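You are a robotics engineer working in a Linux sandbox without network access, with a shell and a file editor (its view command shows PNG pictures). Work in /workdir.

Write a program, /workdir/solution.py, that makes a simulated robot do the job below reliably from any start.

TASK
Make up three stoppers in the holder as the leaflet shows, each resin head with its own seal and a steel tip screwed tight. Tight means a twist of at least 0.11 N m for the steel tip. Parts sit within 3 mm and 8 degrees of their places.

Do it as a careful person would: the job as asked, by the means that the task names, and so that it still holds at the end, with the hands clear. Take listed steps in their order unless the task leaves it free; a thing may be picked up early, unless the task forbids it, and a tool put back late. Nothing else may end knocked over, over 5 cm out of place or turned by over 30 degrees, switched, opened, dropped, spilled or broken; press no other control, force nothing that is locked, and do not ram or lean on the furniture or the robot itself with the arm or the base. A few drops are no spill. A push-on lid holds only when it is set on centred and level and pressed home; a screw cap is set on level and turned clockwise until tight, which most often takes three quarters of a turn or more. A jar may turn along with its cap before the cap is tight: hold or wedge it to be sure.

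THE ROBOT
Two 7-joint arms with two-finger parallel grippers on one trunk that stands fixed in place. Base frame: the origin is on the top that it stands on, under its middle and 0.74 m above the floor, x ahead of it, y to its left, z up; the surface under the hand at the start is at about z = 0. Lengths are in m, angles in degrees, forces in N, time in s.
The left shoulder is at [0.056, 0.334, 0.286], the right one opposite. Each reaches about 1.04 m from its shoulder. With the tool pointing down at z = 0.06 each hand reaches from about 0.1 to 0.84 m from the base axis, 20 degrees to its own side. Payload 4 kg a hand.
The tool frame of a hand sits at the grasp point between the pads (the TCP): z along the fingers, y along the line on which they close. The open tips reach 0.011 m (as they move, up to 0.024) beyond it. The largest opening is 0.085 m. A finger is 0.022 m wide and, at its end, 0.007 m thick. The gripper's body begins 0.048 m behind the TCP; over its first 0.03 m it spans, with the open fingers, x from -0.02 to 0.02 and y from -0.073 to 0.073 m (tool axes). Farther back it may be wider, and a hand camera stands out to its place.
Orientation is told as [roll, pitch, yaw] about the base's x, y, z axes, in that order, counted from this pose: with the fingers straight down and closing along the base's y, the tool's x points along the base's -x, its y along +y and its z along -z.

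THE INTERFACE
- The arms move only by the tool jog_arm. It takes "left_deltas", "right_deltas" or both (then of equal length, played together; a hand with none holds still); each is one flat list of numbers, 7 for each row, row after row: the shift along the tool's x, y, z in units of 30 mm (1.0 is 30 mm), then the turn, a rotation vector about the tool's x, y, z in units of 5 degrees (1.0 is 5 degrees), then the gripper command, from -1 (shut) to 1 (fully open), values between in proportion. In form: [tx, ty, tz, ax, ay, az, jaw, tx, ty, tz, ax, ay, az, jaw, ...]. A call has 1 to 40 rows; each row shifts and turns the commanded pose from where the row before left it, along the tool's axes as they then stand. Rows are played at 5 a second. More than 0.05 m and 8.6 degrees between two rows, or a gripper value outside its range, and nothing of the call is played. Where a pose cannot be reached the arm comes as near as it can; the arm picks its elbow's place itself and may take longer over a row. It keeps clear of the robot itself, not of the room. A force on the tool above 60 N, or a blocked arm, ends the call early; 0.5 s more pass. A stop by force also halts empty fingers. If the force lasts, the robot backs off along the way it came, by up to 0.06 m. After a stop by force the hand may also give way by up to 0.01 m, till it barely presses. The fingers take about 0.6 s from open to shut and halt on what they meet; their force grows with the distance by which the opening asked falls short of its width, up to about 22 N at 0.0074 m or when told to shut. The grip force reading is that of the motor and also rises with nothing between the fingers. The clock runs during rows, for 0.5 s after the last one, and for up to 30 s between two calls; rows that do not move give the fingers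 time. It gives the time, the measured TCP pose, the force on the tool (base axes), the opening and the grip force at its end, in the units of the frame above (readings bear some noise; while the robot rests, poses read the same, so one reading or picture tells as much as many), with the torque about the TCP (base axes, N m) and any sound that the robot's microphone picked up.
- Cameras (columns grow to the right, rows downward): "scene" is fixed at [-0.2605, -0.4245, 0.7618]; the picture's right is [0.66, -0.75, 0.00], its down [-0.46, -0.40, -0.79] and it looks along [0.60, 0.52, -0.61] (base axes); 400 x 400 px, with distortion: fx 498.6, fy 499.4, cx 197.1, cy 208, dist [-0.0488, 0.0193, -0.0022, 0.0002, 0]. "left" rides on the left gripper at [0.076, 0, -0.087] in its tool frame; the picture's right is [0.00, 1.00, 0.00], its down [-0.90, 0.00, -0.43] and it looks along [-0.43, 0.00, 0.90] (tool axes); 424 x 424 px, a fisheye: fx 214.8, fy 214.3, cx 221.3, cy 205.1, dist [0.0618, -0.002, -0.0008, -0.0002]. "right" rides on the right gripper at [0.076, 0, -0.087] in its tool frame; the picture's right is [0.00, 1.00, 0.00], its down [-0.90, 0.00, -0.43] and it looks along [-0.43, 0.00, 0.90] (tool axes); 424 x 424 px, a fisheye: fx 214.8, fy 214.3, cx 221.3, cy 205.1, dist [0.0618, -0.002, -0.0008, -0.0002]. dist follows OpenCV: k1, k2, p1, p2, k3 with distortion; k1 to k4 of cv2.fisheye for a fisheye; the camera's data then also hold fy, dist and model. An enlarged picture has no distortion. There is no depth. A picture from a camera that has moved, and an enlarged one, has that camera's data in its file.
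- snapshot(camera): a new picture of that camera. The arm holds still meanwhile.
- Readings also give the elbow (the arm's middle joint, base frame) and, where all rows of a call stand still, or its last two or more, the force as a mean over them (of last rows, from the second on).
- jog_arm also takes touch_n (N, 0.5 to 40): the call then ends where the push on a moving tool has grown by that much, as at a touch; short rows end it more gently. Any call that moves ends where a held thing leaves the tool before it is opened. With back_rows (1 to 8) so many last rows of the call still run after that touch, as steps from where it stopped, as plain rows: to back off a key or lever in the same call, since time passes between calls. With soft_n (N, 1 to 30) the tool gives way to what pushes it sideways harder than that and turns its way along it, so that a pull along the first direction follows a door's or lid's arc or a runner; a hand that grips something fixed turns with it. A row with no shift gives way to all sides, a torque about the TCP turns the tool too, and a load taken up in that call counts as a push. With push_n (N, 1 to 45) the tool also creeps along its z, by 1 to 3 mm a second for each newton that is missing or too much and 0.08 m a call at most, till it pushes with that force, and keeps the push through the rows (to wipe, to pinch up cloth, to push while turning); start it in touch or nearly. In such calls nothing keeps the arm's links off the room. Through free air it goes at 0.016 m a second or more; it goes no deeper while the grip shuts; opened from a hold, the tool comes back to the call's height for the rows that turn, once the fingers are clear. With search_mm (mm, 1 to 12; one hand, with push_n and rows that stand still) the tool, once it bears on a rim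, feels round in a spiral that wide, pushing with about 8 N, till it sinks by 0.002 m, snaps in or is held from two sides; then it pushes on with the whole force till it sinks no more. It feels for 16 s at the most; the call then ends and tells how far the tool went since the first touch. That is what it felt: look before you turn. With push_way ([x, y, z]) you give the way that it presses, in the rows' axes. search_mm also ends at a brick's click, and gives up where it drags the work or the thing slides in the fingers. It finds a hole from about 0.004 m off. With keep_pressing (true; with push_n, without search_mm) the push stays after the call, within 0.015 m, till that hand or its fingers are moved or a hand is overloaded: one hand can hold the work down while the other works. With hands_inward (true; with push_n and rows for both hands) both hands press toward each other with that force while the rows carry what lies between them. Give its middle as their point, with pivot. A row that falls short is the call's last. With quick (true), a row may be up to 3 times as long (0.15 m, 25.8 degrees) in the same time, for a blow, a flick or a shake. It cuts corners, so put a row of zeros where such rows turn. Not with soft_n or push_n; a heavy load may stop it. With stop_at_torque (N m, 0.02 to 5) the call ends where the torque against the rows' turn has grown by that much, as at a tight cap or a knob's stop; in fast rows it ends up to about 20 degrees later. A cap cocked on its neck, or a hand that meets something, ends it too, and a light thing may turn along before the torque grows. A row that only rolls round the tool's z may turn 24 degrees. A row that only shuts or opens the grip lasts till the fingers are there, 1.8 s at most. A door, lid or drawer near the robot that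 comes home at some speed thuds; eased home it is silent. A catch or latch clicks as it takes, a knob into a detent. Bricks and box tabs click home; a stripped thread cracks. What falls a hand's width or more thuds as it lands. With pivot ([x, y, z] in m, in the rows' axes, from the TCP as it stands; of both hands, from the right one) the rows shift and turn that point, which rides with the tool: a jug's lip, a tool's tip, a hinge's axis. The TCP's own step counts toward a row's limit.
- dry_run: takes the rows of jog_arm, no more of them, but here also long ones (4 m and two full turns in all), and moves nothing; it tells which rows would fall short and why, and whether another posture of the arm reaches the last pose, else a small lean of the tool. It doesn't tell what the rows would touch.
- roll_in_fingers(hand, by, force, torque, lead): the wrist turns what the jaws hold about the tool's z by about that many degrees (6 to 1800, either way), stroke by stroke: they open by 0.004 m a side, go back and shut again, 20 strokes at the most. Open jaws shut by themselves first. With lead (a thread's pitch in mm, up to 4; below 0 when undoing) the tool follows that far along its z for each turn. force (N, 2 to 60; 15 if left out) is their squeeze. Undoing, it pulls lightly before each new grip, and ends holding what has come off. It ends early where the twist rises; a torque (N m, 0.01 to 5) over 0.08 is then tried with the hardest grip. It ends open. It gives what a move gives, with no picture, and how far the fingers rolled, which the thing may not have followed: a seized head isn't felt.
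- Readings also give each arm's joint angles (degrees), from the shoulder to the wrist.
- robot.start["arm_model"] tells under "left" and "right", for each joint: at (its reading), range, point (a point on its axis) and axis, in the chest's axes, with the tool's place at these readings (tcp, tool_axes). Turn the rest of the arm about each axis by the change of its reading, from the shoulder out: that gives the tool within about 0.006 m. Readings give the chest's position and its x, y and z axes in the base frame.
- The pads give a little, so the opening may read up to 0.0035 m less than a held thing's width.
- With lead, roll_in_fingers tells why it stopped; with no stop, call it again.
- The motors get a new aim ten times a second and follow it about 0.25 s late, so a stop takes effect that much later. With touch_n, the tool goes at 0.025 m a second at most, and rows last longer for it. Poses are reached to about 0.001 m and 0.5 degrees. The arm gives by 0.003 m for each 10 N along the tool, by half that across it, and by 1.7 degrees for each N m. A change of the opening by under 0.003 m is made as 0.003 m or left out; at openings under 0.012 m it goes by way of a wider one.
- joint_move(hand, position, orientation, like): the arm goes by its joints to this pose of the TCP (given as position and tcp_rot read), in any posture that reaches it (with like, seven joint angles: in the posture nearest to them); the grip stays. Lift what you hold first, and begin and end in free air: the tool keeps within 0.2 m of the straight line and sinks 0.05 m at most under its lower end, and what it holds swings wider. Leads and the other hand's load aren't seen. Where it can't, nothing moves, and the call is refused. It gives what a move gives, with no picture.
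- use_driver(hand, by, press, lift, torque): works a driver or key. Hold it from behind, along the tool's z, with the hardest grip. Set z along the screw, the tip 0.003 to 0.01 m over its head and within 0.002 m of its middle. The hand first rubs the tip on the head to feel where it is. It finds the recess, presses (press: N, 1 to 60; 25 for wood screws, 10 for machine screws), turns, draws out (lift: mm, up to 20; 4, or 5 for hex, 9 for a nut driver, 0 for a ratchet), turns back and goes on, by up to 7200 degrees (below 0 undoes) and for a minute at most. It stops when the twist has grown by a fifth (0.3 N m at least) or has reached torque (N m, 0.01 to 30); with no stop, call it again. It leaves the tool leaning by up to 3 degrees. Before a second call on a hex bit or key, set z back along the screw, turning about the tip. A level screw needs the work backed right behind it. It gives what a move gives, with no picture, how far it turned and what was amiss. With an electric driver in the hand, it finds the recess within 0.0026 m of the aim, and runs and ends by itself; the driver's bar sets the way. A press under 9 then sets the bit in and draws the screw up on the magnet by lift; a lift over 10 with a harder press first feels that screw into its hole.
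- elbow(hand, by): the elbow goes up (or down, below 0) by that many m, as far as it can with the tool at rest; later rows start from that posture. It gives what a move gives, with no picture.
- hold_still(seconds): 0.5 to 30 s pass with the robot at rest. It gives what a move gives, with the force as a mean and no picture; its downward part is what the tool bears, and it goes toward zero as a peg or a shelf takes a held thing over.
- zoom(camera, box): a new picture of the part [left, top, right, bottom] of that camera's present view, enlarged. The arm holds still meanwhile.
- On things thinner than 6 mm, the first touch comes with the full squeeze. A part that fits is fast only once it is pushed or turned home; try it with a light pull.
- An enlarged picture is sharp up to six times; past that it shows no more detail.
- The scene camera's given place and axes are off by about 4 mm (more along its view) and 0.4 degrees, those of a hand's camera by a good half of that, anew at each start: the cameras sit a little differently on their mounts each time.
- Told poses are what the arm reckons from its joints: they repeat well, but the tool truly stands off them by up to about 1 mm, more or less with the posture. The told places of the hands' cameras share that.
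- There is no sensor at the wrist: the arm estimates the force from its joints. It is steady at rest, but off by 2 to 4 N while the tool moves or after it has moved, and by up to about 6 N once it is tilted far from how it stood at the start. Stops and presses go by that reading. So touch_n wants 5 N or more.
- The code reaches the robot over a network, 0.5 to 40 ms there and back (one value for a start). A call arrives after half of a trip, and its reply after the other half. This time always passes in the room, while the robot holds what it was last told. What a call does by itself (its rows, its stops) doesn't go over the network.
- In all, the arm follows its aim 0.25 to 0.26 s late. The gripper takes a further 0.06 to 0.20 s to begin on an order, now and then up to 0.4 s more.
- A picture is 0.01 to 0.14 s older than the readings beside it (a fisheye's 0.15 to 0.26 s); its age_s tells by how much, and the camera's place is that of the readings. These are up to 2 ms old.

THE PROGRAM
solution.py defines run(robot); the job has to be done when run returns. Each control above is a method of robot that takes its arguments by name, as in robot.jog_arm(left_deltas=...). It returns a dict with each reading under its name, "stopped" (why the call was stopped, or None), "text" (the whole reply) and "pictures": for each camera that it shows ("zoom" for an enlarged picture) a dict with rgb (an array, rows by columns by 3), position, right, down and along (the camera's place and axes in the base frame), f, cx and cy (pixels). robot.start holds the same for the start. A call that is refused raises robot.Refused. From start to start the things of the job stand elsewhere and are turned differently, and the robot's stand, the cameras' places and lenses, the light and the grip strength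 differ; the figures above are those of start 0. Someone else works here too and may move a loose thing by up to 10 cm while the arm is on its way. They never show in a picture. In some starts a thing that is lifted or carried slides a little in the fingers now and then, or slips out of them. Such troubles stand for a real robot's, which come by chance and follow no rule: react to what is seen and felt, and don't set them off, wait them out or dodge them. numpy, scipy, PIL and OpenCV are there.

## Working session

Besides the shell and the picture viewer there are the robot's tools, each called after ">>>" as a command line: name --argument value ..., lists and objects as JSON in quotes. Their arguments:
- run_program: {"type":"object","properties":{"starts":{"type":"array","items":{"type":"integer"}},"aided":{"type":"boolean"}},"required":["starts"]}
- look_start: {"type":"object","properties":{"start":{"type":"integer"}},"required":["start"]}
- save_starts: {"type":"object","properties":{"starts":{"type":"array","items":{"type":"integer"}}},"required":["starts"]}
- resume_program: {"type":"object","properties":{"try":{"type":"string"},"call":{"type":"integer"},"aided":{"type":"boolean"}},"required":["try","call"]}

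Start 0 reads:
time_s: 0.0
left_position: [0.4612, 0.2878, 0.2883]
left_tcp_rot: [0.0, -0.1, 0.1]
left_force: [0.0, 0.0, 0.0]
left_wrist_torque: [0.0, 0.0, 0.0]
left_gripper_width: 0.0853
left_grip_force: 0.0
left_joint angles: [-40.8, 31.4, -74.3, 91.9, 30.6, 80.2, 143.3]
left_elbow: [0.2151, 0.4781, 0.6479]
right_position: [0.4467, -0.1117, 0.2916]
right_tcp_rot: [0.1, 0.1, 0.0]
right_force: [0.0, 0.0, 0.0]
right_wrist_torque: [0.0, 0.0, 0.0]
right_gripper_width: 0.0853
right_grip_force: 0.0
right_joint angles: [6.9, 22.9, -33.0, 84.6, 12.5, 76.3, 139.1]
right_elbow: [0.2201, -0.317, 0.6751]
chest position: [0.0001, 0.0, 0.286]
chest axes: [[1.0, 0.0004, 0.0], [-0.0004, 1.0, 0.0], [0.0, 0.0, 1.0]]
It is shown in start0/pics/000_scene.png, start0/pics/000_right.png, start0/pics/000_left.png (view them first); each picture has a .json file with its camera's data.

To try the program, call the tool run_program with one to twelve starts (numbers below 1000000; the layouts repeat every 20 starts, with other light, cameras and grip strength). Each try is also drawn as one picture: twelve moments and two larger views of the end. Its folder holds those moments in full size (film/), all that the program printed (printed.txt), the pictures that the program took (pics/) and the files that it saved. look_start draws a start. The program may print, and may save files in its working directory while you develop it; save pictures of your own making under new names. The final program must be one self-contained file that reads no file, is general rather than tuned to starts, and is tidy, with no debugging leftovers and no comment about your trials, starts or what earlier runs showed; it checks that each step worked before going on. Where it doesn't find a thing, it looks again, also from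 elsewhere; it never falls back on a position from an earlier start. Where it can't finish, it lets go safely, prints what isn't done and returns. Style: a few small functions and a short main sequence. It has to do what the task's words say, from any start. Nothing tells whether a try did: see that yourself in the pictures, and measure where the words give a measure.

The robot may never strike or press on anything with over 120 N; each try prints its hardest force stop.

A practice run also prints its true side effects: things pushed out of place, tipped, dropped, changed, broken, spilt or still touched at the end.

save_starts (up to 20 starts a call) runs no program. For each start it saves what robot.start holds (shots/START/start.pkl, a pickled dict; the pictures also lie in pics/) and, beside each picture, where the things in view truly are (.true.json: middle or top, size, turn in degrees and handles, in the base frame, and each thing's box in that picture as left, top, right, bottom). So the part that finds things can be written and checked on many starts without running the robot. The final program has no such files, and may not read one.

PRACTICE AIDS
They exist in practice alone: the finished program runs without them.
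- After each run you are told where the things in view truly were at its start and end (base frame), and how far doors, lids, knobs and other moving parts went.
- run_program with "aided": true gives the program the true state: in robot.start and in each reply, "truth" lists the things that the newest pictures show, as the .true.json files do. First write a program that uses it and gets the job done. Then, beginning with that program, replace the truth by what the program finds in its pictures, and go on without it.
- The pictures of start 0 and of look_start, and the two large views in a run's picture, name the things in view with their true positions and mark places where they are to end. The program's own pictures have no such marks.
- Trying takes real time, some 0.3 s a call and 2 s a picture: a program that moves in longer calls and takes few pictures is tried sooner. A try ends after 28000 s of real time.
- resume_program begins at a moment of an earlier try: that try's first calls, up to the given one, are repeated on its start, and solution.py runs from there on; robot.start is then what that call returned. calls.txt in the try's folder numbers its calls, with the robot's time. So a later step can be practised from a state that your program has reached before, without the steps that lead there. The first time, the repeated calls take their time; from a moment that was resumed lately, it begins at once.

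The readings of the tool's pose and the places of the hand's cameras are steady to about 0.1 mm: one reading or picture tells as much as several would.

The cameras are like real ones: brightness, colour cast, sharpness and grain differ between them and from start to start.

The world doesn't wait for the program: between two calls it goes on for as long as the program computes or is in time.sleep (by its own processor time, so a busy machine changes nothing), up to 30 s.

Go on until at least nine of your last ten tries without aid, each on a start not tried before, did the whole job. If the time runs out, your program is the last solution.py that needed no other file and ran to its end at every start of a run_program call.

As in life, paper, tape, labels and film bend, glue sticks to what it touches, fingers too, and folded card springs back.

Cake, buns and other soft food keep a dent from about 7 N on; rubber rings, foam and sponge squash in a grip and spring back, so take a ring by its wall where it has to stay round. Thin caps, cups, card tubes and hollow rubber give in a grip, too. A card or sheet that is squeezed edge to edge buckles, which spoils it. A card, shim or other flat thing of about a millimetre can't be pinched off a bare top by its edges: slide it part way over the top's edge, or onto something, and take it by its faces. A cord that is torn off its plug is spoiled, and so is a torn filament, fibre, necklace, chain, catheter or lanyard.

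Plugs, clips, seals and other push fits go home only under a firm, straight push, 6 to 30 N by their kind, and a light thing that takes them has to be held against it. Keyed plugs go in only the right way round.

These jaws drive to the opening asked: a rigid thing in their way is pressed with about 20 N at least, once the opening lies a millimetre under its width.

```bash
cd /workdir; ls -laR . | head -50; for f in start0/pics/*.json; do echo $f; cat $f; echo; done; nproc; free -g; python3 -c "import cv2, numpy, scipy; print(cv2.__version__, numpy.__version__, scipy.__version__)"
```

```text
.:
total 16
drwxr-xr-x  4 agent agent 4096 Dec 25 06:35 .
drwxr-xr-x 22 root  root  4096 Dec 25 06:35 ..
drwxr-xr-x  2 agent agent 4096 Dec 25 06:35 pics
drwxr-xr-x  3 agent agent 4096 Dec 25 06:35 start0

./pics:
total 8
drwxr-xr-x 2 agent agent 4096 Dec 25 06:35 .
drwxr-xr-x 4 agent agent 4096 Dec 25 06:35 ..

./start0:
total 12
drwxr-xr-x 3 agent agent 4096 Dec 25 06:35 .
drwxr-xr-x 4 agent agent 4096 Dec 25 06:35 ..
drwxr-xr-x 2 agent agent 4096 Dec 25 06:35 pics

./start0/pics:
total 808
drwxr-xr-x 2 agent agent   4096 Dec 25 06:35 .
drwxr-xr-x 3 agent agent   4096 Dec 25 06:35 ..
-rw-r--r-- 1 agent agent    272 Jan  1  1970 000_left.json
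-rw-r--r-- 1 agent agent 294906 Jan  1  1970 000_left.png
-rw-r--r-- 1 agent agent    273 Jan  1  1970 000_right.json
-rw-r--r-- 1 agent agent 232211 Jan  1  1970 000_right.png
-rw-r--r-- 1 agent agent    279 Jan  1  1970 000_scene.json
-rw-r--r-- 1 agent agent 277804 Jan  1  1970 000_scene.png
start0/pics/000_left.json
{"position": [0.3851, 0.2889, 0.3746], "right": [-0.0016, 1.0, 0.0015], "down": [0.9023, 0.0007, 0.4312], "along": [0.4312, 0.0021, -0.9023], "f": 214.8, "cx": 221.3, "cy": 205.1, "fy": 214.3, "dist": [0.0618, -0.002, -0.0008, -0.0002], "model": "fisheye", "age_s": 0.156}
start0/pics/000_right.json
{"position": [0.3719, -0.1119, 0.3789], "right": [0.0005, 1.0, 0.0021], "down": [0.9036, -0.0014, 0.4284], "along": [0.4284, 0.0017, -0.9036], "f": 214.8, "cx": 221.3, "cy": 205.1, "fy": 214.3, "dist": [0.0618, -0.002, -0.0008, -0.0002], "model": "fisheye", "age_s": 0.188}
start0/pics/000_scene.json
{"position": [-0.2605, -0.4245, 0.7618], "right": [0.6561, -0.7546, 0.0], "down": [-0.4595, -0.3995, -0.7933], "along": [0.5987, 0.5205, -0.6088], "f": 498.6, "cx": 197.1, "cy": 208.0, "fy": 499.4, "dist": [-0.0488, 0.0193, -0.0022, 0.0002, 0], "model": "radial", "age_s": 0.039}
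2
               total        used        free      shared  buff/cache   available
Mem:               3           0           3           0           0           3
Swap:              0           0           0
4.12.0 2.3.5 1.16.1
```

View /workdir/start0/pics/000_scene.png

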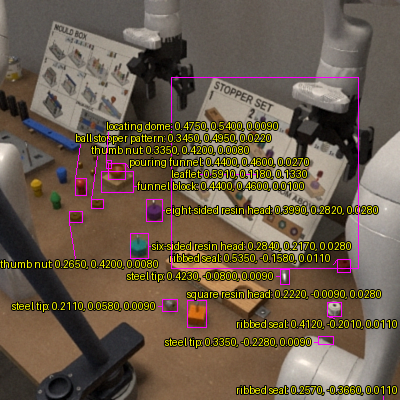

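View /workdir/start0/pics/000_right.png

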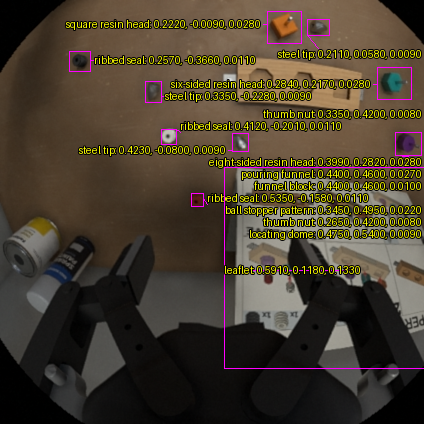

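View /workdir/start0/pics/000_left.png

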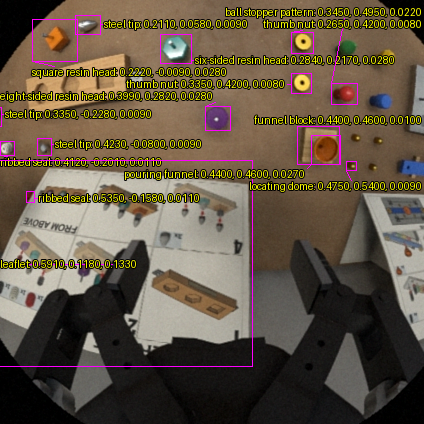

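>>> save_starts --starts '[0,1,2,3,4,5,6,7,8,9,10,11,12,13,14,15,16,17,18,19]'

```text
shots/0: start.pkl, pics/000_scene.true.json, pics/000_right.true.json, pics/000_left.true.json
shots/1: start.pkl, pics/000_scene.true.json, pics/000_right.true.json, pics/000_left.true.json
shots/2: start.pkl, pics/000_scene.true.json, pics/000_right.true.json, pics/000_left.true.json
shots/3: start.pkl, pics/000_scene.true.json, pics/000_right.true.json, pics/000_left.true.json
shots/4: start.pkl, pics/000_scene.true.json, pics/000_right.true.json, pics/000_left.true.json
shots/5: start.pkl, pics/000_scene.true.json, pics/000_right.true.json, pics/000_left.true.json
shots/6: start.pkl, pics/000_scene.true.json, pics/000_right.true.json, pics/000_left.true.json
shots/7: start.pkl, pics/000_scene.true.json, pics/000_right.true.json, pics/000_left.true.json
shots/8: start.pkl, pics/000_scene.true.json, pics/000_right.true.json, pics/000_left.true.json
shots/9: start.pkl, pics/000_scene.true.json, pics/000_right.true.json, pics/000_left.true.json
shots/10: start.pkl, pics/000_scene.true.json, pics/000_right.true.json, pics/000_left.true.json
shots/11: start.pkl, pics/000_scene.true.json, pics/000_right.true.json, pics/000_left.true.json
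shots/12: start.pkl, pics/000_scene.true.json, pics/000_right.true.json, pics/000_left.true.json
shots/13: start.pkl, pics/000_scene.true.json, pics/000_right.true.json, pics/000_left.true.json
shots/14: start.pkl, pics/000_scene.true.json, pics/000_right.true.json, pics/000_left.true.json
shots/15: start.pkl, pics/000_scene.true.json, pics/000_right.true.json, pics/000_left.true.json
shots/16: start.pkl, pics/000_scene.true.json, pics/000_right.true.json, pics/000_left.true.json
shots/17: start.pkl, pics/000_scene.true.json, pics/000_right.true.json, pics/000_left.true.json
shots/18: start.pkl, pics/000_scene.true.json, pics/000_right.true.json, pics/000_left.true.json
shots/19: start.pkl, pics/000_scene.true.json, pics/000_right.true.json, pics/000_left.true.json
```

```bash
cd /workdir; cat > solution.py <<'EOF'
import numpy as np
def run(robot):
    print({k:(v if k!='pictures' else list(v)) for k,v in robot.start.items()})
    print(dir(robot))
    r = robot.zoom(camera="scene", box=[170,70,370,270])
    print({k:(v if k!='pictures' else {c:{a:(b if a!='rgb' else b.shape) for a,b in p.items()} for c,p in v.items()}) for k,v in r.items()})
    r = robot.zoom(camera="scene", box=[150,220,350,370])
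    r = robot.zoom(camera="left", box=[0,150,260,380])
    r = robot.zoom(camera="right", box=[210,40,380,140])
EOF
```

```text
(no output)
```

>>> run_program --starts '[0]' --aided true

```text
start 0: the program ran to its end; ended at 0 s after 4 calls; force stops 0; side effects: none; picture: runs/002_start0/film.png
truly, at the start (base frame, m): square resin head middle [0.222, -0.009, 0.028], turned 30.0 degrees; ribbed seal middle [0.257, -0.366, 0.011], turned -1.0 degrees; six-sided resin head middle [0.284, 0.217, 0.028], turned 38.0 degrees; ribbed seal middle [0.412, -0.201, 0.011], turned 92.0 degrees; eight-sided resin head middle [0.399, 0.282, 0.028], turned -58.0 degrees; ribbed seal middle [0.535, -0.158, 0.011], turned -112.0 degrees; steel tip middle [0.423, -0.08, 0.009], turned -143.0 degrees; steel tip middle [0.211, 0.058, 0.009], turned 143.0 degrees; steel tip middle [0.335, -0.228, 0.009], turned -74.0 degrees; leaflet middle [0.591, 0.118, 0.133], turned -96.0 degrees; pouring funnel middle [0.44, 0.46, 0.027], turned 90.0 degrees; funnel block middle [0.44, 0.46, 0.01], turned -90.0 degrees; thumb nut middle [0.335, 0.42, 0.008], turned 90.0 degrees; ball stopper pattern middle [0.345, 0.495, 0.022], turned -90.0 degrees; thumb nut middle [0.265, 0.42, 0.008], turned 90.0 degrees; locating dome middle [0.475, 0.54, 0.009], turned 90.0 degrees
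truly, at the end (base frame, m): square resin head middle [0.222, -0.009, 0.028], turned 30.0 degrees; ribbed seal middle [0.257, -0.366, 0.011], turned -1.0 degrees; six-sided resin head middle [0.284, 0.217, 0.028], turned 38.0 degrees; ribbed seal middle [0.412, -0.201, 0.011], turned 92.0 degrees; eight-sided resin head middle [0.399, 0.282, 0.028], turned -58.0 degrees; ribbed seal middle [0.535, -0.158, 0.011], turned -112.0 degrees; steel tip middle [0.423, -0.08, 0.009], turned -143.0 degrees; steel tip middle [0.211, 0.058, 0.009], turned 143.0 degrees; steel tip middle [0.335, -0.228, 0.009], turned -74.0 degrees; leaflet middle [0.591, 0.118, 0.133], turned -96.0 degrees; pouring funnel middle [0.44, 0.46, 0.027], turned 90.0 degrees; funnel block middle [0.44, 0.46, 0.01], turned -90.0 degrees; thumb nut middle [0.335, 0.42, 0.008], turned 90.0 degrees; ball stopper pattern middle [0.345, 0.495, 0.022], turned -90.0 degrees; thumb nut middle [0.265, 0.42, 0.008], turned 90.0 degrees; locating dome middle [0.475, 0.54, 0.009], turned 90.0 degrees
2, 0.032, 0.055], 'yaw': 30.0, 'tilt': 0, 'foot_top_z': [0.0, 0.055]}, {'name': 'ribbed seal', 'centre': [0.257, -0.366, 0.011], 'size': [0.022, 0.022, 0.022], 'yaw': -1.0, 'tilt': 0, 'foot_top_z': [0.0, 0.022]}, {'name': 'six-sided resin head', 'centre': [0.284, 0.217, 0.028], 'size': [0.042, 0.036, 0.055], 'yaw': 38.0, 'tilt': 0, 'foot_top_z': [0.0, 0.055]}, {'name': 'ribbed seal', 'centre': [0.412, -0.201, 0.011], 'size': [0.022, 0.022, 0.022], 'yaw': 92.0, 'tilt': 0, 'foot_top_z': [0.0, 0.022]}, {'name': 'eight-sided resin head', 'centre': [0.399, 0.282, 0.028], 'size': [0.036, 0.036, 0.055], 'yaw': -58.0, 'tilt': 0, 'foot_top_z': [0.0, 0.055]}, {'name': 'ribbed seal', 'centre': [0.535, -0.158, 0.011], 'size': [0.022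, 0.022, 0.022], 'yaw': -112.0, 'tilt': 0, 'foot_top_z': [0.0, 0.022]}, {'name': 'steel tip', 'centre': [0.423, -0.08, 0.009], 'size': [0.02, 0.02, 0.031], 'yaw': -143.0, 'tilt': 98, 'foot_top_z': [-0.003, 0.021]}, {'name': 'steel tip', 'centre': [0.211, 0.058, 0.009], 'size': [0.02, 0.02, 0.031], 'yaw': 143.0, 'tilt': 103, 'foot_top_z': [-0.006, 0.024]}, {'name': 'steel tip', 'centre': [0.335, -0.228, 0.009], 'size': [0.02, 0.02, 0.031], 'yaw': -74.0, 'tilt': 103, 'foot_top_z': [-0.006, 0.024]}, {'name': 'leaflet', 'centre': [0.591, 0.118, 0.133], 'size': [0.42, 0.193, 0.265], 'yaw': -96.0, 'tilt': 0, 'foot_top_z': [0.0, 0.265]}, {'name': 'pouring funnel', 'centre': [0.44, 0.46, 0.027], 'size': [0.042, 0.042, 0.042], 'yaw': 90.0, 'tilt': 0, 'foot_top_z': [0.006, 0.048]}, {'name': 'funnel block', 'centre': [0.44, 0.46, 0.01], 'size': [0.06, 0.06, 0.02], 'yaw': -90.0, 'tilt': 0, 'foot_top_z': [0.0, 0.02]}, {'name': 'thumb nut', 'centre': [0.335, 0.42, 0.008], 'size': [0.027, 0.027, 0.015], 'yaw': 90.0, 'tilt': 0, 'foot_top_z': [0.0, 0.015]}, {'name': 'ball stopper pattern', 'centre': [0.345, 0.495, 0.022], 'size': [0.028, 0.026, 0.045], 'yaw': -90.0, 'tilt': 0, 'foot_top_z': [0.0, 0.045]}, {'name': 'thumb nut', 'centre': [0.265, 0.42, 0.008], 'size': [0.027, 0.027, 0.015], 'yaw': 90.0, 'tilt': 0, 'foot_top_z': [0.0, 0.015]}, {'name': 'locating dome', 'centre': [0.475, 0.54, 0.009], 'size': [0.014, 0.014, 0.018], 'yaw': 90.0, 'tilt': 0, 'foot_top_z': [0.0, 0.018]}], 'pictures': {'zoom': {'position': array([-0.2605, -0.4245,  0.7618]), 'right': array([ 0.6561, -0.7546,  0.    ]), 'down': array([-0.4595, -0.3995, -0.7933]), 'along': array([ 0.5987,  0.5205, -0.6088]), 'f': 990.4, 'cx': 53.9, 'cy': 275.5, 'age_s': 0.059, 'rgb': (400, 400, 3)}}}
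```

```bash
cd /workdir; ls -R runs | head -40; cat runs/002_start0/printed.txt | cut -c1-6000; cat runs/002_start0/calls.txt; cat shots/0/pics/000_right.true.json
```

```text
runs:
002_start0

runs/002_start0:
calls.txt
film
film.png
pics
printed.txt
solution.py

runs/002_start0/film:
00_0s.png
01_0s.png
02_0s.png
03_0s.png
04_0s.png
05_0s.png
06_0s.png
07_0s.png
08_0s.png
09_0s.png
10_0s.png
11_0s.png

runs/002_start0/pics:
000_left.json
000_left.png
000_right.json
000_right.png
000_scene.json
000_scene.png
001_zoom.json
001_zoom.png
002_zoom.json
002_zoom.png
003_zoom.json
003_zoom.png
004_zoom.json
004_zoom.png
{'stopped': None, 'text': 'time_s: 0.0\nleft_position: [0.4612, 0.2878, 0.2883]\nleft_tcp_rot: [0.0, -0.1, 0.1]\nleft_force: [0.0, 0.0, 0.0]\nleft_wrist_torque: [0.0, 0.0, 0.0]\nleft_gripper_width: 0.0853\nleft_grip_force: 0.0\nleft_joint angles: [-40.8, 31.4, -74.3, 91.9, 30.6, 80.2, 143.3]\nleft_elbow: [0.2151, 0.4781, 0.6479]\nright_position: [0.4467, -0.1117, 0.2916]\nright_tcp_rot: [0.1, 0.1, 0.0]\nright_force: [0.0, 0.0, 0.0]\nright_wrist_torque: [0.0, 0.0, 0.0]\nright_gripper_width: 0.0853\nright_grip_force: 0.0\nright_joint angles: [6.9, 22.9, -33.0, 84.6, 12.5, 76.3, 139.1]\nright_elbow: [0.2201, -0.317, 0.6751]\nchest position: [0.0001, 0.0, 0.286]\nchest axes: [[1.0, 0.0004, 0.0], [-0.0004, 1.0, 0.0], [0.0, 0.0, 1.0]]', 'time_s': 0.0, 'left_position': [0.4612, 0.2878, 0.2883], 'left_tcp_rot': [0.0, -0.1, 0.1], 'left_force': [0.0, 0.0, 0.0], 'left_wrist_torque': [0.0, 0.0, 0.0], 'left_gripper_width': 0.0853, 'left_grip_force': 0.0, 'left_joint angles': [-40.8, 31.4, -74.3, 91.9, 30.6, 80.2, 143.3], 'left_elbow': [0.2151, 0.4781, 0.6479], 'right_position': [0.4467, -0.1117, 0.2916], 'right_tcp_rot': [0.1, 0.1, 0.0], 'right_force': [0.0, 0.0, 0.0], 'right_wrist_torque':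 [0.0, 0.0, 0.0], 'right_gripper_width': 0.0853, 'right_grip_force': 0.0, 'right_joint angles': [6.9, 22.9, -33.0, 84.6, 12.5, 76.3, 139.1], 'right_elbow': [0.2201, -0.317, 0.6751], 'chest position': [0.0001, 0.0, 0.286], 'chest axes': [[1.0, 0.0004, 0.0], [-0.0004, 1.0, 0.0], [0.0, 0.0, 1.0]], 'truth': [{'name': 'square resin head', 'centre': [0.222, -0.009, 0.028], 'size': [0.032, 0.032, 0.055], 'yaw': 30.0, 'tilt': 0, 'foot_top_z': [0.0, 0.055]}, {'name': 'ribbed seal', 'centre': [0.257, -0.366, 0.011], 'size': [0.022, 0.022, 0.022], 'yaw': -1.0, 'tilt': 0, 'foot_top_z': [0.0, 0.022]}, {'name': 'six-sided resin head', 'centre': [0.284, 0.217, 0.028], 'size': [0.042, 0.036, 0.055], 'yaw': 38.0, 'tilt': 0, 'foot_top_z': [0.0, 0.055]}, {'name': 'ribbed seal', 'centre': [0.412, -0.201, 0.011], 'size': [0.022, 0.022, 0.022], 'yaw': 92.0, 'tilt': 0, 'foot_top_z': [0.0, 0.022]}, {'name': 'eight-sided resin head', 'centre': [0.399, 0.282, 0.028], 'size': [0.036, 0.036, 0.055], 'yaw': -58.0, 'tilt': 0, 'foot_top_z': [0.0, 0.055]}, {'name': 'ribbed seal', 'centre': [0.535, -0.158, 0.011], 'size': [0.022, 0.022, 0.022], 'yaw': -112.0, 'tilt': 0, 'foot_top_z': [0.0, 0.022]}, {'name': 'steel tip', 'centre': [0.423, -0.08, 0.009], 'size': [0.02, 0.02, 0.031], 'yaw': -143.0, 'tilt': 98, 'foot_top_z': [-0.003, 0.021]}, {'name': 'steel tip', 'centre': [0.211, 0.058, 0.009], 'size': [0.02, 0.02, 0.031], 'yaw': 143.0, 'tilt': 103, 'foot_top_z': [-0.006, 0.024]}, {'name': 'steel tip', 'centre': [0.335, -0.228, 0.009], 'size': [0.02, 0.02, 0.031], 'yaw': -74.0, 'tilt': 103, 'foot_top_z': [-0.006, 0.024]}, {'name': 'leaflet', 'centre': [0.591, 0.118, 0.133], 'size': [0.42, 0.193, 0.265], 'yaw': -96.0, 'tilt': 0, 'foot_top_z': [0.0, 0.265]}, {'name': 'pouring funnel', 'centre': [0.44, 0.46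, 0.027], 'size': [0.042, 0.042, 0.042], 'yaw': 90.0, 'tilt': 0, 'foot_top_z': [0.006, 0.048]}, {'name': 'funnel block', 'centre': [0.44, 0.46, 0.01], 'size': [0.06, 0.06, 0.02], 'yaw': -90.0, 'tilt': 0, 'foot_top_z': [0.0, 0.02]}, {'name': 'thumb nut', 'centre': [0.335, 0.42, 0.008], 'size': [0.027, 0.027, 0.015], 'yaw': 90.0, 'tilt': 0, 'foot_top_z': [0.0, 0.015]}, {'name': 'ball stopper pattern', 'centre': [0.345, 0.495, 0.022], 'size': [0.028, 0.026, 0.045], 'yaw': -90.0, 'tilt': 0, 'foot_top_z': [0.0, 0.045]}, {'name': 'thumb nut', 'centre': [0.265, 0.42, 0.008], 'size': [0.027, 0.027, 0.015], 'yaw': 90.0, 'tilt': 0, 'foot_top_z': [0.0, 0.015]}, {'name': 'locating dome', 'centre': [0.475, 0.54, 0.009], 'size': [0.014, 0.014, 0.018], 'yaw': 90.0, 'tilt': 0, 'foot_top_z': [0.0, 0.018]}], 'pictures': ['scene', 'right', 'left'], 'arm_model': {'left': {'at': [-40.84, 31.38, -74.25, 91.94, 30.62, 80.15, 143.33], 'range': [[-175.0, 175.0], [-126.0, 126.0], [-175.0, 175.0], [2.0, 145.0], [-175.0, 175.0], [-117.0, 117.0], [-175.0, 175.0]], 'point': [[0.06, 0.33, -0.1283], [0.0565, 0.3341, 0.0], [0.1352, 0.4105, 0.1796], [0.2152, 0.4774, 0.3624], [0.3773, 0.3502, 0.3302], [0.461, 0.2878, 0.3122], [0.461, 0.2877, 0.1447]], 'axis': [[0.0, 0.0, -1.0], [-0.654, 0.7565, 0.0], [0.394, 0.3406, 0.8537], [0.4441, 0.7427, -0.5012], [0.7909, -0.5878, -0.1701], [0.5966, 0.8026, 0.0008], [0.0012, 0.0001, -1.0]], 'slides': [False, False, False, False, False, False, False], 'tcp': [0.4612, 0.2877, 0.0027], 'tool_axes': [[-1.0, -0.0008, -0.0012], [-0.0008, 1.0, 0.0001], [0.0012, 0.0001, -1.0]]}, 'right': {'at': [6.9, 22.92, -33.02, 84.58, 12.51, 76.27, 139.11], 'range': [[-175.0, 175.0], [-126.0, 126.0], [-175.0, 175.0], [2.0, 145.0], [-175.0, 175.0], [-117.0, 117.0], [-175.0, 175.0]], 'point':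 [[0.06, -0.33, -0.1283], [0.0606, -0.3353, 0.0], [0.1427, -0.3318, 0.1938], [0.2203, -0.3171, 0.3889], [0.3696, -0.1797, 0.3407], [0.4473, -0.1123, 0.3154], [0.4469, -0.112, 0.148]], 'axis': [[0.0, 0.0, 1.0], [-0.1202, 0.9928, 0.0], [-0.3866, -0.0468, -0.9211], [-0.599, 0.7721, 0.2122], [-0.7346, -0.6353, 0.2381], [-0.6538, 0.7567, 0.0019], [0.0018, -0.0009, 1.0]], 'slides': [False, False, False, False, False, False, False], 'tcp': [0.4466, -0.1119, 0.0059], 'tool_axes': [[-1.0, 0.0012, 0.0018], [0.0012, 1.0, 0.0009], [-0.0018, 0.0009, -1.0]]}}}
['Refused', '__class__', '__delattr__', '__dict__', '__dir__', '__doc__', '__eq__', '__firstlineno__', '__format__', '__ge__', '__getattr__', '__getattribute__', '__getstate__', '__gt__', '__hash__', '__init__', '__init_subclass__', '__le__', '__lt__', '__module__', '__ne__', '__new__', '__reduce__', '__reduce_ex__', '__repr__', '__setattr__', '__sizeof__', '__static_attributes__', '__str__', '__subclasshook__', '__weakref__', '_answer', '_n', 'start']
{'stopped': None, 'text': '1.99 times; it has an f, cx and cy of its own', '1.99 times; it has an f, cx and cy of its own': '', 'truth': [{'name': 'square resin head', 'centre': [0.222, -0.009, 0.028], 'size': [0.032, 0.032, 0.055], 'yaw': 30.0, 'tilt': 0, 'foot_top_z': [0.0, 0.055]}, {'name': 'ribbed seal', 'centre': [0.257, -0.366, 0.011], 'size': [0.022, 0.022, 0.022], 'yaw': -1.0, 'tilt': 0, 'foot_top_z': [0.0, 0.022]}, {'name': 'six-sided resin head', 'centre': [0.284, 0.217, 0.028], 'size': [0.042, 0.036, 0.055], 'yaw': 38.0, 'tilt': 0, 'foot_top_z': [0.0, 0.055]}, {'name': 'ribbed seal', 'centre': [0.412, -0.201, 0.011], 'size': [0.022, 0.022, 0.022], 'yaw': 92.0, 'tilt': 0, 'foot_top_z': [0.0, 0.022]}, {'name': 'eight-sided resin head', 'centre': [0.399, 0.282, 0.028], 'size':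 [0.036, 0.036, 0.055], 'yaw': -58.0, 'tilt': 0, 'foot_top_z': [0.0, 0.055]}, {'name': 'ribbed seal', 'centre': [0.535, -0.158, 0.011], 'size': [0.022, 0.022, 0.022], 'yaw': -112.0, 'tilt': 0, 'foot_top_z': [0.0, 0.022]}, {'name': 'steel tip', 'centre': [0.423, -0.08, 0.009], 'size': [0.02, 0.02, 0.031], 'yaw': -143.0, 'tilt': 98, 'foot_top_z': [-0.003, 0.021]}, {'name': 'steel tip', 'centre': [0.211, 0.058, 0.009], 'size': [0.02, 0.02, 0.031], 'yaw': 143.0, 'tilt': 103, 'foot_top_z': [-0.006, 0.024]}, {'name': 'steel tip', 'centre': [0.335, -0.228, 0.009], 'size': [0.02, 0.02, 0.031], 'yaw': -74.0, 'tilt': 103, 'foot_top_z': [-0.006, 0.024]}, {'name': 'leaflet', 'centre': [0.591, 0.118, 0.133], 'size': [0.42, 0.193, 0.265], 'yaw': -96.0, 'tilt': 0, 'foot_top_z': [0.0, 0.265]}, {'name': 'pouring funnel', 'centre': [0.44, 0.46, 0.027], 'size': [0.042, 0.042, 0.042], 'yaw': 90.0, 'tilt': 0, 'foot_top_z': [0.006, 0.048]}, {'name': 'funnel block', 'centre': [0.44, 0.46, 0.01], 'size': [0.06, 0.06, 0.02], 'yaw': -90.0, 'tilt': 0, 'foot_top_z': [0.0, 0.02]}, {'name': 'thumb nut', 'centre': [0.335, 0.42, 0.008], 'size': [0.027, 0.027, 0.015], 'yaw': 90.0, 'tilt': 0, 'foot_top_z': [0.0, 0.015]}, {'name': 'ball stopper pattern', 'centre': [0.345, 0.495, 0.022], 'size': [0.028, 0.026, 0.045], 'yaw': -90.0, 'tilt': 0, 'foot_top_z': [0.0, 0.045]}, {'name': 'thumb nut', 'centre': [0.265, 0.42, 0.008], 'size': [0.027, 0.027, 0.015], 'yaw': 90.0, 'tilt': 0, 'foot_top_z': [0.0, 0.015]}, {'name': 'locating dome', 'centre': [0.475, 0.54, 0.009], 'size': [0.014, 0.014, 0.018], 'yaw': 90.0, 'tilt': 0, 'foot_top_z': [0.0, 0.018]}], 'pictures': {'zoom': {'position': array([-0.2605, -0.4245,  0.7618]), 'right': array([ 0.6561, -0.7546,  0.    ]), 'down': array([-0.4595, -0.3995, -0.7933]), 'along':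 array([ 0.5987,  0.5205, -0.6088]), 'f': 990.4, 'cx': 53.9, 'cy': 275.5, 'age_s': 0.059, 'rgb': (400, 400, 3)}}}
1 0.0 s zoom
2 0.0 s zoom
3 0.0 s zoom
4 0.1 s zoom
{"time_s": 0.0, "things": [{"name": "square resin head", "centre": [0.222, -0.009, 0.028], "size": [0.032, 0.032, 0.055], "yaw": 30.0, "tilt": 0, "foot_top_z": [0.0, 0.055], "box": [267, 11, 301, 43]}, {"name": "ribbed seal", "centre": [0.257, -0.366, 0.011], "size": [0.022, 0.022, 0.022], "yaw": -1.0, "tilt": 0, "foot_top_z": [0.0, 0.022], "box": [69, 51, 90, 71]}, {"name": "six-sided resin head", "centre": [0.284, 0.217, 0.028], "size": [0.042, 0.036, 0.055], "yaw": 38.0, "tilt": 0, "foot_top_z": [0.0, 0.055], "box": [377, 67, 411, 99]}, {"name": "ribbed seal", "centre": [0.412, -0.201, 0.011], "size": [0.022, 0.022, 0.022], "yaw": 92.0, "tilt": 0, "foot_top_z": [0.0, 0.022], "box": [161, 129, 176, 144]}, {"name": "eight-sided resin head", "centre": [0.399, 0.282, 0.028], "size": [0.036, 0.036, 0.055], "yaw": -58.0, "tilt": 0, "foot_top_z": [0.0, 0.055], "box": [395, 132, 421, 155]}, {"name": "ribbed seal", "centre": [0.535, -0.158, 0.011], "size": [0.022, 0.022, 0.022], "yaw": -112.0, "tilt": 0, "foot_top_z": [0.0, 0.022], "box": [191, 193, 203, 206]}, {"name": "steel tip", "centre": [0.423, -0.08, 0.009], "size": [0.02, 0.02, 0.031], "yaw": -143.0, "tilt": 98, "foot_top_z": [-0.003, 0.021], "box": [232, 133, 248, 151]}, {"name": "steel tip", "centre": [0.211, 0.058, 0.009], "size": [0.02, 0.02, 0.031], "yaw": 143.0, "tilt": 103, "foot_top_z": [-0.006, 0.024], "box": [307, 19, 329, 35]}, {"name": "steel tip", "centre": [0.335, -0.228, 0.009], "size": [0.02, 0.02, 0.031], "yaw": -74.0, "tilt": 103, "foot_top_z": [-0.006, 0.024], "box": [145, 81, 161, 102]}, {"name": "leaflet", "centre": [0.591, 0.118, 0.133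], "size": [0.42, 0.193, 0.265], "yaw": -96.0, "tilt": 0, "foot_top_z": [0.0, 0.265], "box": [224, 167, 464, 368]}, {"name": "pouring funnel", "centre": [0.44, 0.46, 0.027], "size": [0.042, 0.042, 0.042], "yaw": 90.0, "tilt": 0, "foot_top_z": [0.006, 0.048], "box": [445, 160, 462, 181]}, {"name": "funnel block", "centre": [0.44, 0.46, 0.01], "size": [0.06, 0.06, 0.02], "yaw": -90.0, "tilt": 0, "foot_top_z": [0.0, 0.02], "box": [431, 151, 459, 180]}, {"name": "thumb nut", "centre": [0.335, 0.42, 0.008], "size": [0.027, 0.027, 0.015], "yaw": 90.0, "tilt": 0, "foot_top_z": [0.0, 0.015], "box": [439, 115, 452, 132]}, {"name": "ball stopper pattern", "centre": [0.345, 0.495, 0.022], "size": [0.028, 0.026, 0.045], "yaw": -90.0, "tilt": 0, "foot_top_z": [0.0, 0.045], "box": [454, 124, 473, 143]}, {"name": "thumb nut", "centre": [0.265, 0.42, 0.008], "size": [0.027, 0.027, 0.015], "yaw": 90.0, "tilt": 0, "foot_top_z": [0.0, 0.015], "box": [442, 85, 457, 105]}, {"name": "locating dome", "centre": [0.475, 0.54, 0.009], "size": [0.014, 0.014, 0.018], "yaw": 90.0, "tilt": 0, "foot_top_z": [0.0, 0.018], "box": [452, 178, 459, 184]}]}
```

View /workdir/runs/002_start0/film.png

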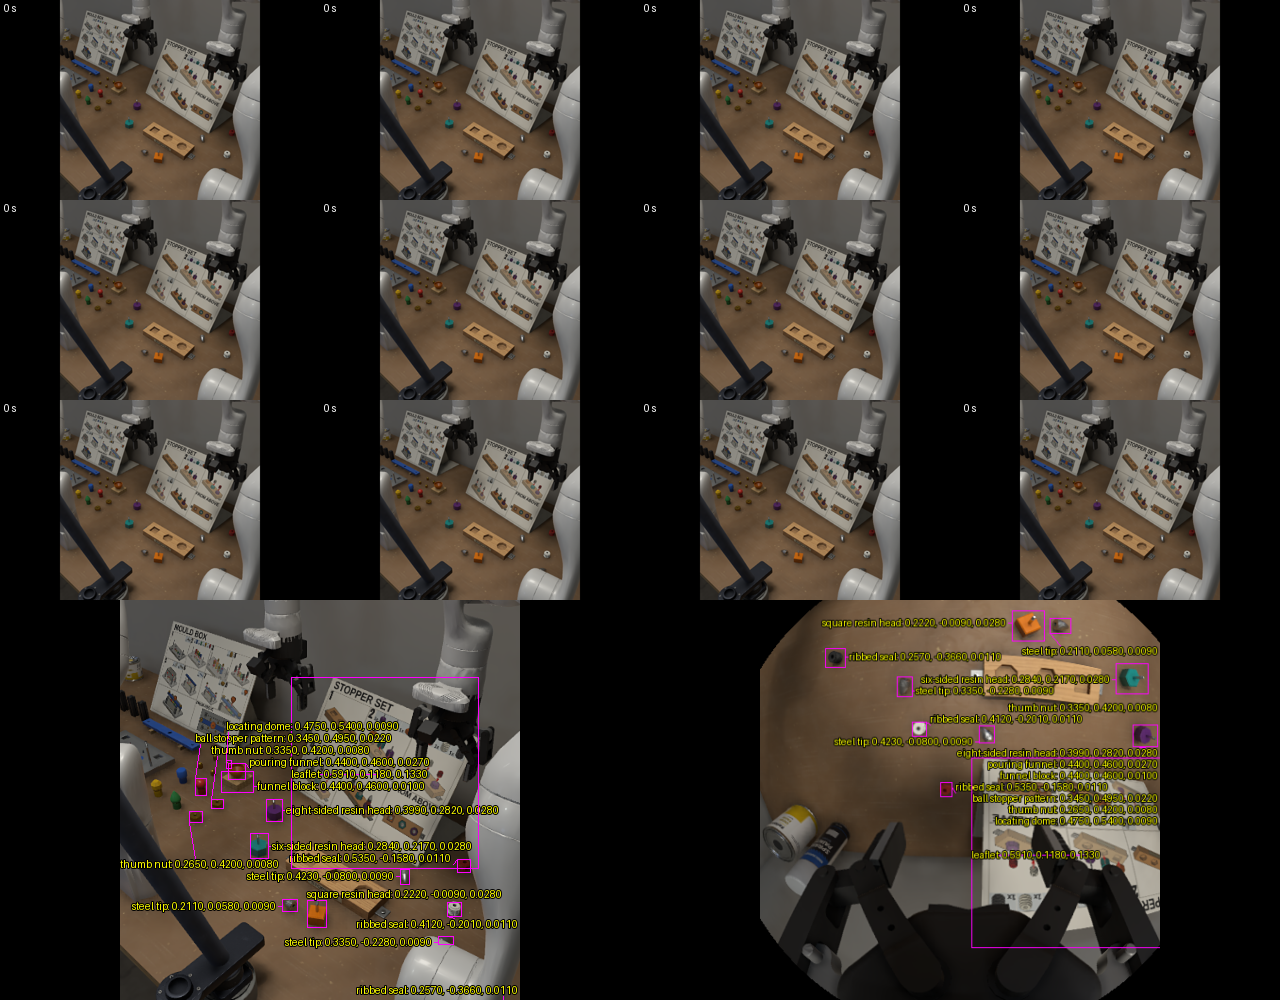

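```bash
cd /workdir; mkdir -p tools tmp; cat > tools/mont.py <<'EOF'
import sys, cv2, numpy as np
def montage(ims, cols, size=None, labels=None):
    out=[]
    for i,im in enumerate(ims):
        if size:
            s=size/max(im.shape[:2]); im=cv2.resize(im,None,fx=s,fy=s,interpolation=cv2.INTER_CUBIC if s>1 else cv2.INTER_AREA)
        im=im.copy()
        if labels: cv2.putText(im,labels[i],(2,12),cv2.FONT_HERSHEY_SIMPLEX,0.4,(0,255,255),1)
        out.append(im)
    H=max(i.shape[0] for i in out); W=max(i.shape[1] for i in out)
    rows=(len(out)+cols-1)//cols
    M=np.zeros((rows*H,cols*W,3),np.uint8)
    for i,im in enumerate(out):
        r,c=divmod(i,cols); M[r*H:r*H+im.shape[0],c*W:c*W+im.shape[1]]=im
    return M
if __name__=='__main__':
    o,cols,size=sys.argv[1],int(sys.argv[2]),int(sys.argv[3]); fs=sys.argv[4:]
    cv2.imwrite(o,montage([cv2.imread(f) for f in fs],cols,size,[f.replace('/pics','').replace('runs/','').replace('shots/','').replace('.png','') for f in fs]))
EOF
python3 tools/mont.py tmp/m.png 2 640 runs/002_start0/pics/00[1-4]_zoom.png; cat runs/002_start0/pics/003_zoom.json
```

```text
{"position": [0.3851, 0.2888, 0.3747], "right": [-0.0016, 1.0, 0.0016], "down": [0.9024, 0.0007, 0.4308], "along": [0.4308, 0.0022, -0.9024], "f": 168.0, "cx": 360.1, "cy": 63.5, "age_s": 0.163}
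```

View /workdir/tmp/m.png

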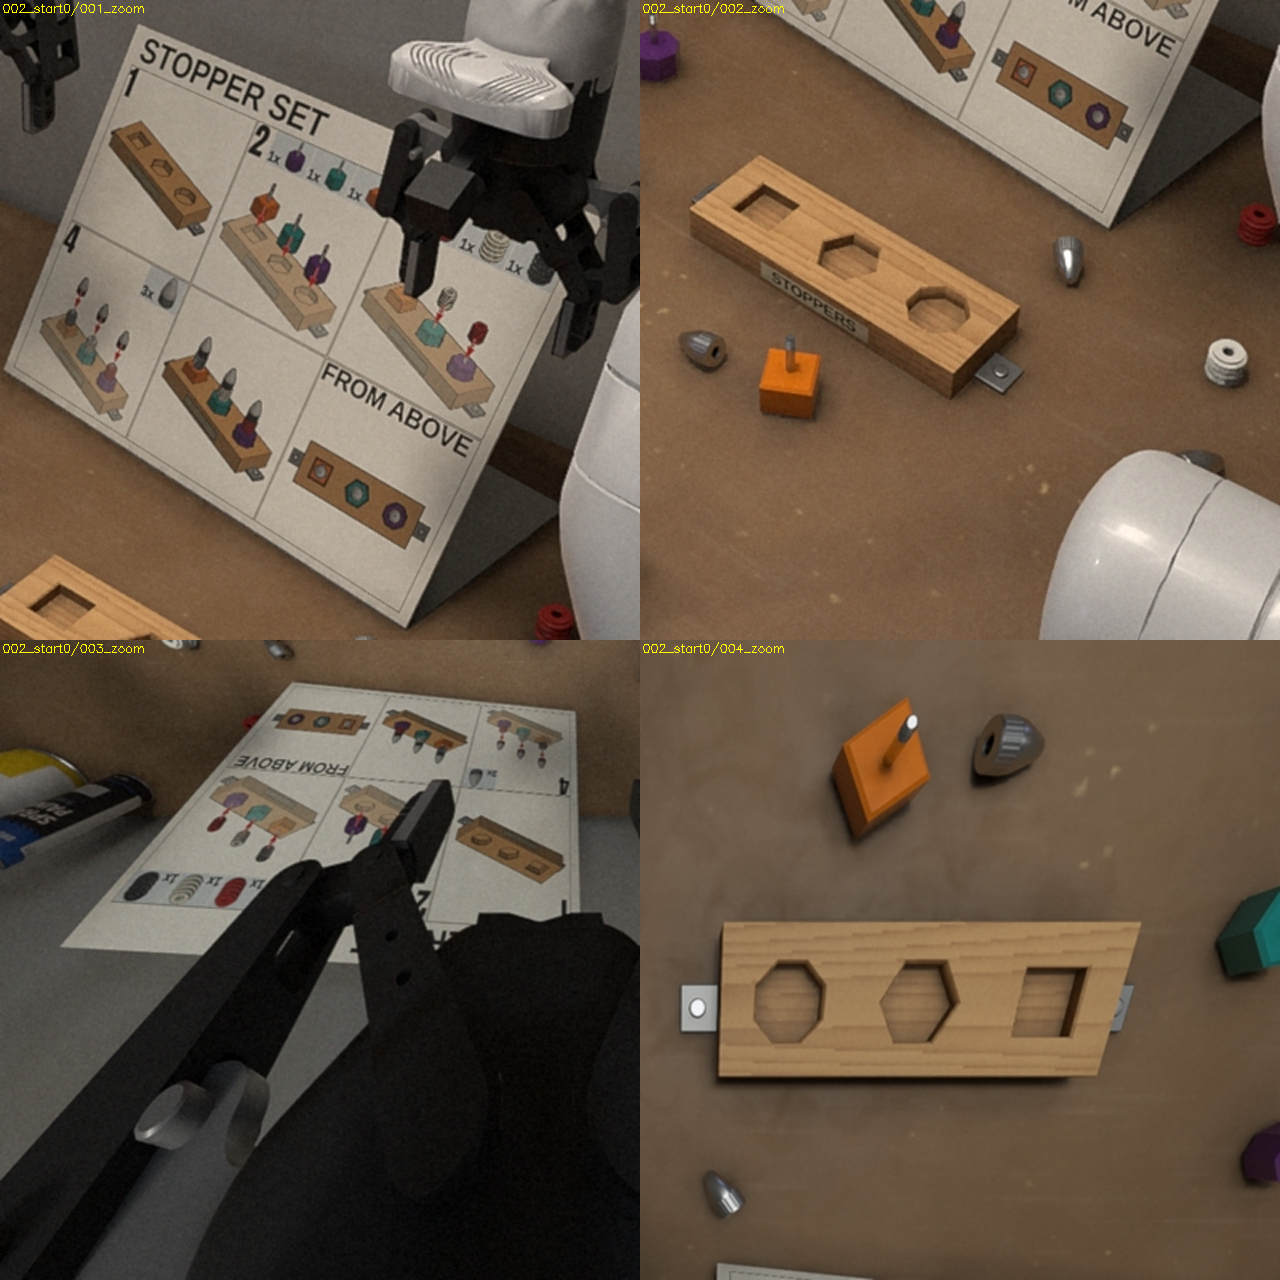

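```bash
cd /workdir; python3 tools/mont.py tmp/m.png 4 400 $(for i in $(seq 0 11); do echo shots/$i/pics/000_scene.png; done); python3 - <<'EOF'
import json,pickle
for i in range(20):
    d={}
    for c in ('scene','right','left'):
        for t in json.load(open(f'shots/{i}/pics/000_{c}.true.json'))['things']:
            d[(t['name'],tuple(t['centre']))]=t
    s=pickle.load(open(f'shots/{i}/start.pkl','rb'))
    print(i, s['left_position'], s['right_position'], s['pictures']['scene']['position'])
    print('   ', '; '.join(f"{k[0].split()[0][:3]} {k[1][0]:.2f},{k[1][1]:.2f}"+(f" y{t['yaw']:.0f} t{t['tilt']}" if k[0] in('steel tip','leaflet') or t['tilt'] else '') for k,t in sorted(d.items()) if any(w in k[0] for w in('resin head','seal','tip','leaflet','holder'))))
    if i<3: print('    other', sorted(set(k[0] for k in d if not any(w in k[0] for w in('resin head','seal','tip','leaflet','holder')))))
EOF
```

```text
0 [0.4612, 0.2878, 0.2883] [0.4467, -0.1117, 0.2916] [-0.2605 -0.4245  0.7618]
    eig 0.40,0.28; lea 0.59,0.12 y-96 t0; rib 0.26,-0.37; rib 0.41,-0.20; rib 0.54,-0.16; six 0.28,0.22; squ 0.22,-0.01; ste 0.21,0.06 y143 t103; ste 0.34,-0.23 y-74 t103; ste 0.42,-0.08 y-143 t98
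    other ['ball stopper pattern', 'funnel block', 'locating dome', 'pouring funnel', 'thumb nut']
1 [0.5409, -0.0538, 0.3294] [0.3948, -0.4863, 0.3445] [-0.0764  0.1854  0.8531]
    eig 0.17,-0.07; lea 0.51,-0.11 y-93 t0; rib 0.10,-0.40; rib 0.26,-0.39; rib 0.34,-0.21; six 0.36,0.09; squ 0.23,0.02; ste 0.10,-0.18 y68 t103; ste 0.34,-0.50 y-152 t103; ste 0.35,-0.28 y-130 t98
    other ['lid', 'pouring funnel', 'spray can']
2 [0.3743, -0.0393, 0.3392] [0.3448, -0.5135, 0.255] [-0.1891  0.2207  0.8601]
    eig 0.14,-0.10; lea 0.52,-0.24 y-90 t0; rib 0.14,-0.23; rib 0.34,-0.22; rib 0.34,-0.33; six 0.12,0.04; squ 0.07,-0.09; ste 0.16,-0.29 y-165 t103; ste 0.27,-0.46 y-32 t98; ste 0.30,0.12 y-145 t103
    other ['funnel block', 'gloss paint tin', 'lid', 'pouring funnel', 'spray can', 'thumb nut']
3 [0.3722, 0.27, 0.3319] [0.4498, -0.0947, 0.3028] [-0.0271 -0.3767  0.8316]
    eig 0.43,0.18; lea 0.62,-0.00 y-91 t0; rib 0.36,-0.14; rib 0.39,0.11; rib 0.45,-0.04; six 0.21,0.02; squ 0.23,0.13; ste 0.25,-0.09 y16 t103; ste 0.28,0.28 y-179 t99; ste 0.46,0.04 y21 t98
4 [0.3753, 0.027, 0.2678] [0.4572, -0.3815, 0.326] [-0.0815  0.3178  0.833 ]
    eig 0.13,0.02; lea 0.52,-0.13 y-91 t0; rib 0.14,-0.35; rib 0.14,-0.25; rib 0.34,-0.13; six 0.31,0.04; squ 0.13,-0.06; ste 0.07,-0.09 y69 t103; ste 0.31,-0.33 y-179 t98; ste 0.34,-0.06 y-15 t103
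5 [0.4969, 0.3449, 0.3482] [0.4402, -0.1323, 0.2544] [-0.0998 -0.2656  0.8812]
    eig 0.30,0.24; lea 0.60,0.01 y-92 t0; rib 0.23,0.01; rib 0.39,-0.20; rib 0.40,-0.08; six 0.26,0.17; squ 0.43,0.14; ste 0.23,-0.05 y141 t99; ste 0.24,-0.20 y72 t103; ste 0.37,-0.13 y-116 t98
6 [0.4527, 0.0822, 0.3502] [0.464, -0.2829, 0.3038] [-0.1499  0.4277  0.6888]
    eig 0.20,0.03; lea 0.56,-0.10 y-92 t0; rib 0.11,-0.17; rib 0.22,-0.34; rib 0.41,-0.09; six 0.17,-0.17; squ 0.32,0.12; ste 0.19,0.14 y172 t103; ste 0.30,-0.28 y-142 t103; ste 0.38,0.09 y150 t98
7 [0.4934, 0.3304, 0.3231] [0.4523, -0.0822, 0.3372] [-0.1907  0.5254  0.8418]
    eig 0.33,0.21; lea 0.56,-0.03 y-86 t0; rib 0.18,0.00; rib 0.28,-0.20; rib 0.35,-0.08; six 0.19,0.20; squ 0.36,0.09; ste 0.12,-0.06 y13 t98; ste 0.21,-0.18 y-7 t103; ste 0.23,0.25 y136 t99
8 [0.478, 0.2585, 0.2735] [0.4343, -0.1511, 0.2598] [-0.2317  0.4503  0.8306]
    eig 0.15,0.11; lea 0.47,-0.14 y-77 t0; rib 0.09,-0.12; rib 0.10,-0.17; six 0.07,0.09; squ 0.26,0.16; ste 0.08,-0.06 y3 t98; ste 0.17,-0.04 y84 t103; ste 0.30,-0.17 y-133 t103
9 [0.4388, 0.1374, 0.2832] [0.4336, -0.1535, 0.2541] [-0.0859  0.3829  0.8169]
    eig 0.15,-0.13; lea 0.56,-0.03 y-90 t0; rib 0.17,0.09; rib 0.24,-0.34; rib 0.35,-0.16; six 0.40,0.19; squ 0.29,0.18; ste 0.38,-0.29 y-18 t103; ste 0.40,-0.22 y175 t103; ste 0.41,-0.00 y-32 t98
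10 [0.5412, 0.0427, 0.3307] [0.4124, -0.355, 0.3172] [-0.4906  0.5268  0.7738]
    eig 0.46,0.04; lea 0.59,-0.27 y-82 t0; rib 0.21,-0.21; rib 0.26,-0.45; rib 0.32,-0.35; six 0.22,-0.05; squ 0.38,-0.00; ste 0.11,-0.20 y117 t103; ste 0.20,-0.16 y-70 t103; ste 0.39,-0.06 y-44 t98
11 [0.4339, 0.1522, 0.3141] [0.4679, -0.277, 0.3127] [-0.2746  0.3825  0.7267]
    eig 0.47,0.21; lea 0.61,-0.07 y-89 t0; rib 0.20,-0.37; rib 0.36,-0.24; rib 0.47,-0.21; six 0.43,0.13; squ 0.41,-0.12; ste 0.16,-0.13 y-97 t98; ste 0.19,-0.30 y114 t99; ste 0.27,0.08 y-140 t103
12 [0.5422, 0.0356, 0.33] [0.4479, -0.308, 0.3241] [-0.2939  0.5361  1.0265]
    eig 0.14,-0.13; lea 0.62,-0.20 y-90 t0; rib 0.25,-0.38; rib 0.25,-0.22; rib 0.38,-0.45; six 0.33,0.13; squ 0.42,-0.09; ste 0.22,-0.27 y161 t103; ste 0.29,-0.31 y69 t103; ste 0.44,-0.04 y138 t98
13 [0.536, -0.0888, 0.2494] [0.3984, -0.6075, 0.3143] [-0.0345  0.3116  0.6176]
    eig 0.22,-0.23; lea 0.61,-0.26 y-89 t0; rib 0.21,-0.14; rib 0.27,-0.38; rib 0.48,-0.28; six 0.45,-0.09; squ 0.25,-0.30; ste 0.20,-0.41 y-123 t103; ste 0.33,-0.50 y-147 t98; ste 0.41,-0.46 y30 t103
14 [0.467, 0.2768, 0.2558] [0.4527, -0.0814, 0.2633] [-0.1593 -0.2796  0.8712]
    eig 0.35,0.22; lea 0.60,-0.02 y-96 t0; rib 0.20,-0.04; rib 0.29,-0.26; rib 0.31,-0.14; six 0.42,0.04; squ 0.41,-0.07; ste 0.13,-0.24 y-92 t103; ste 0.24,0.31 y14 t98; ste 0.29,0.33 y-61 t103
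15 [0.4664, 0.2791, 0.2927] [0.434, -0.1531, 0.275] [-0.08    0.4701  0.8437]
    eig 0.38,0.11; lea 0.51,-0.20 y-87 t0; rib 0.09,-0.17; rib 0.13,0.01; rib 0.13,-0.08; six 0.21,0.17; squ 0.16,0.09; ste 0.22,0.09 y174 t103; ste 0.26,-0.26 y54 t98; ste 0.47,0.07 y64 t103
16 [0.3754, 0.0213, 0.2799] [0.4624, -0.3929, 0.2521] [-0.085   0.3477  0.7184]
    eig 0.45,0.04; lea 0.62,-0.19 y-90 t0; rib 0.22,-0.53; rib 0.32,-0.36; rib 0.42,-0.24; six 0.33,0.12; squ 0.20,-0.17; ste 0.22,-0.29 y164 t103; ste 0.25,-0.13 y108 t98; ste 0.40,-0.30 y167 t99
17 [0.5431, -0.0107, 0.3323] [0.4377, -0.5582, 0.2894] [0.0135 0.2861 0.8886]
    eig 0.36,-0.04; lea 0.56,-0.28 y-90 t0; rib 0.14,-0.36; rib 0.34,-0.28; rib 0.39,-0.38; six 0.26,0.02; squ 0.08,-0.11; ste 0.34,-0.39 y98 t98; ste 0.40,-0.43 y27 t103; ste 0.41,-0.28 y108 t103
18 [0.375, -0.0277, 0.2617] [0.4765, -0.6021, 0.2812] [-0.4057  0.3382  1.1907]
    eig 0.42,0.10; lea 0.56,-0.16 y-90 t0; rib 0.26,-0.38; rib 0.33,-0.43; rib 0.38,-0.37; six 0.12,-0.20; squ 0.09,0.02; ste 0.04,-0.18 y-132 t103; ste 0.28,-0.46 y101 t103; ste 0.36,-0.10 y145 t98
19 [0.4307, 0.1602, 0.2911] [0.476, -0.2619, 0.2478] [-0.133   0.2986  0.8674]
    eig 0.38,0.12; lea 0.58,-0.24 y-85 t0; rib 0.18,-0.19; rib 0.24,-0.03; rib 0.40,-0.18; six 0.40,-0.05; squ 0.25,0.09; ste 0.14,-0.04 y137 t103; ste 0.29,-0.34 y23 t98; ste 0.35,0.21 y42 t103
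```

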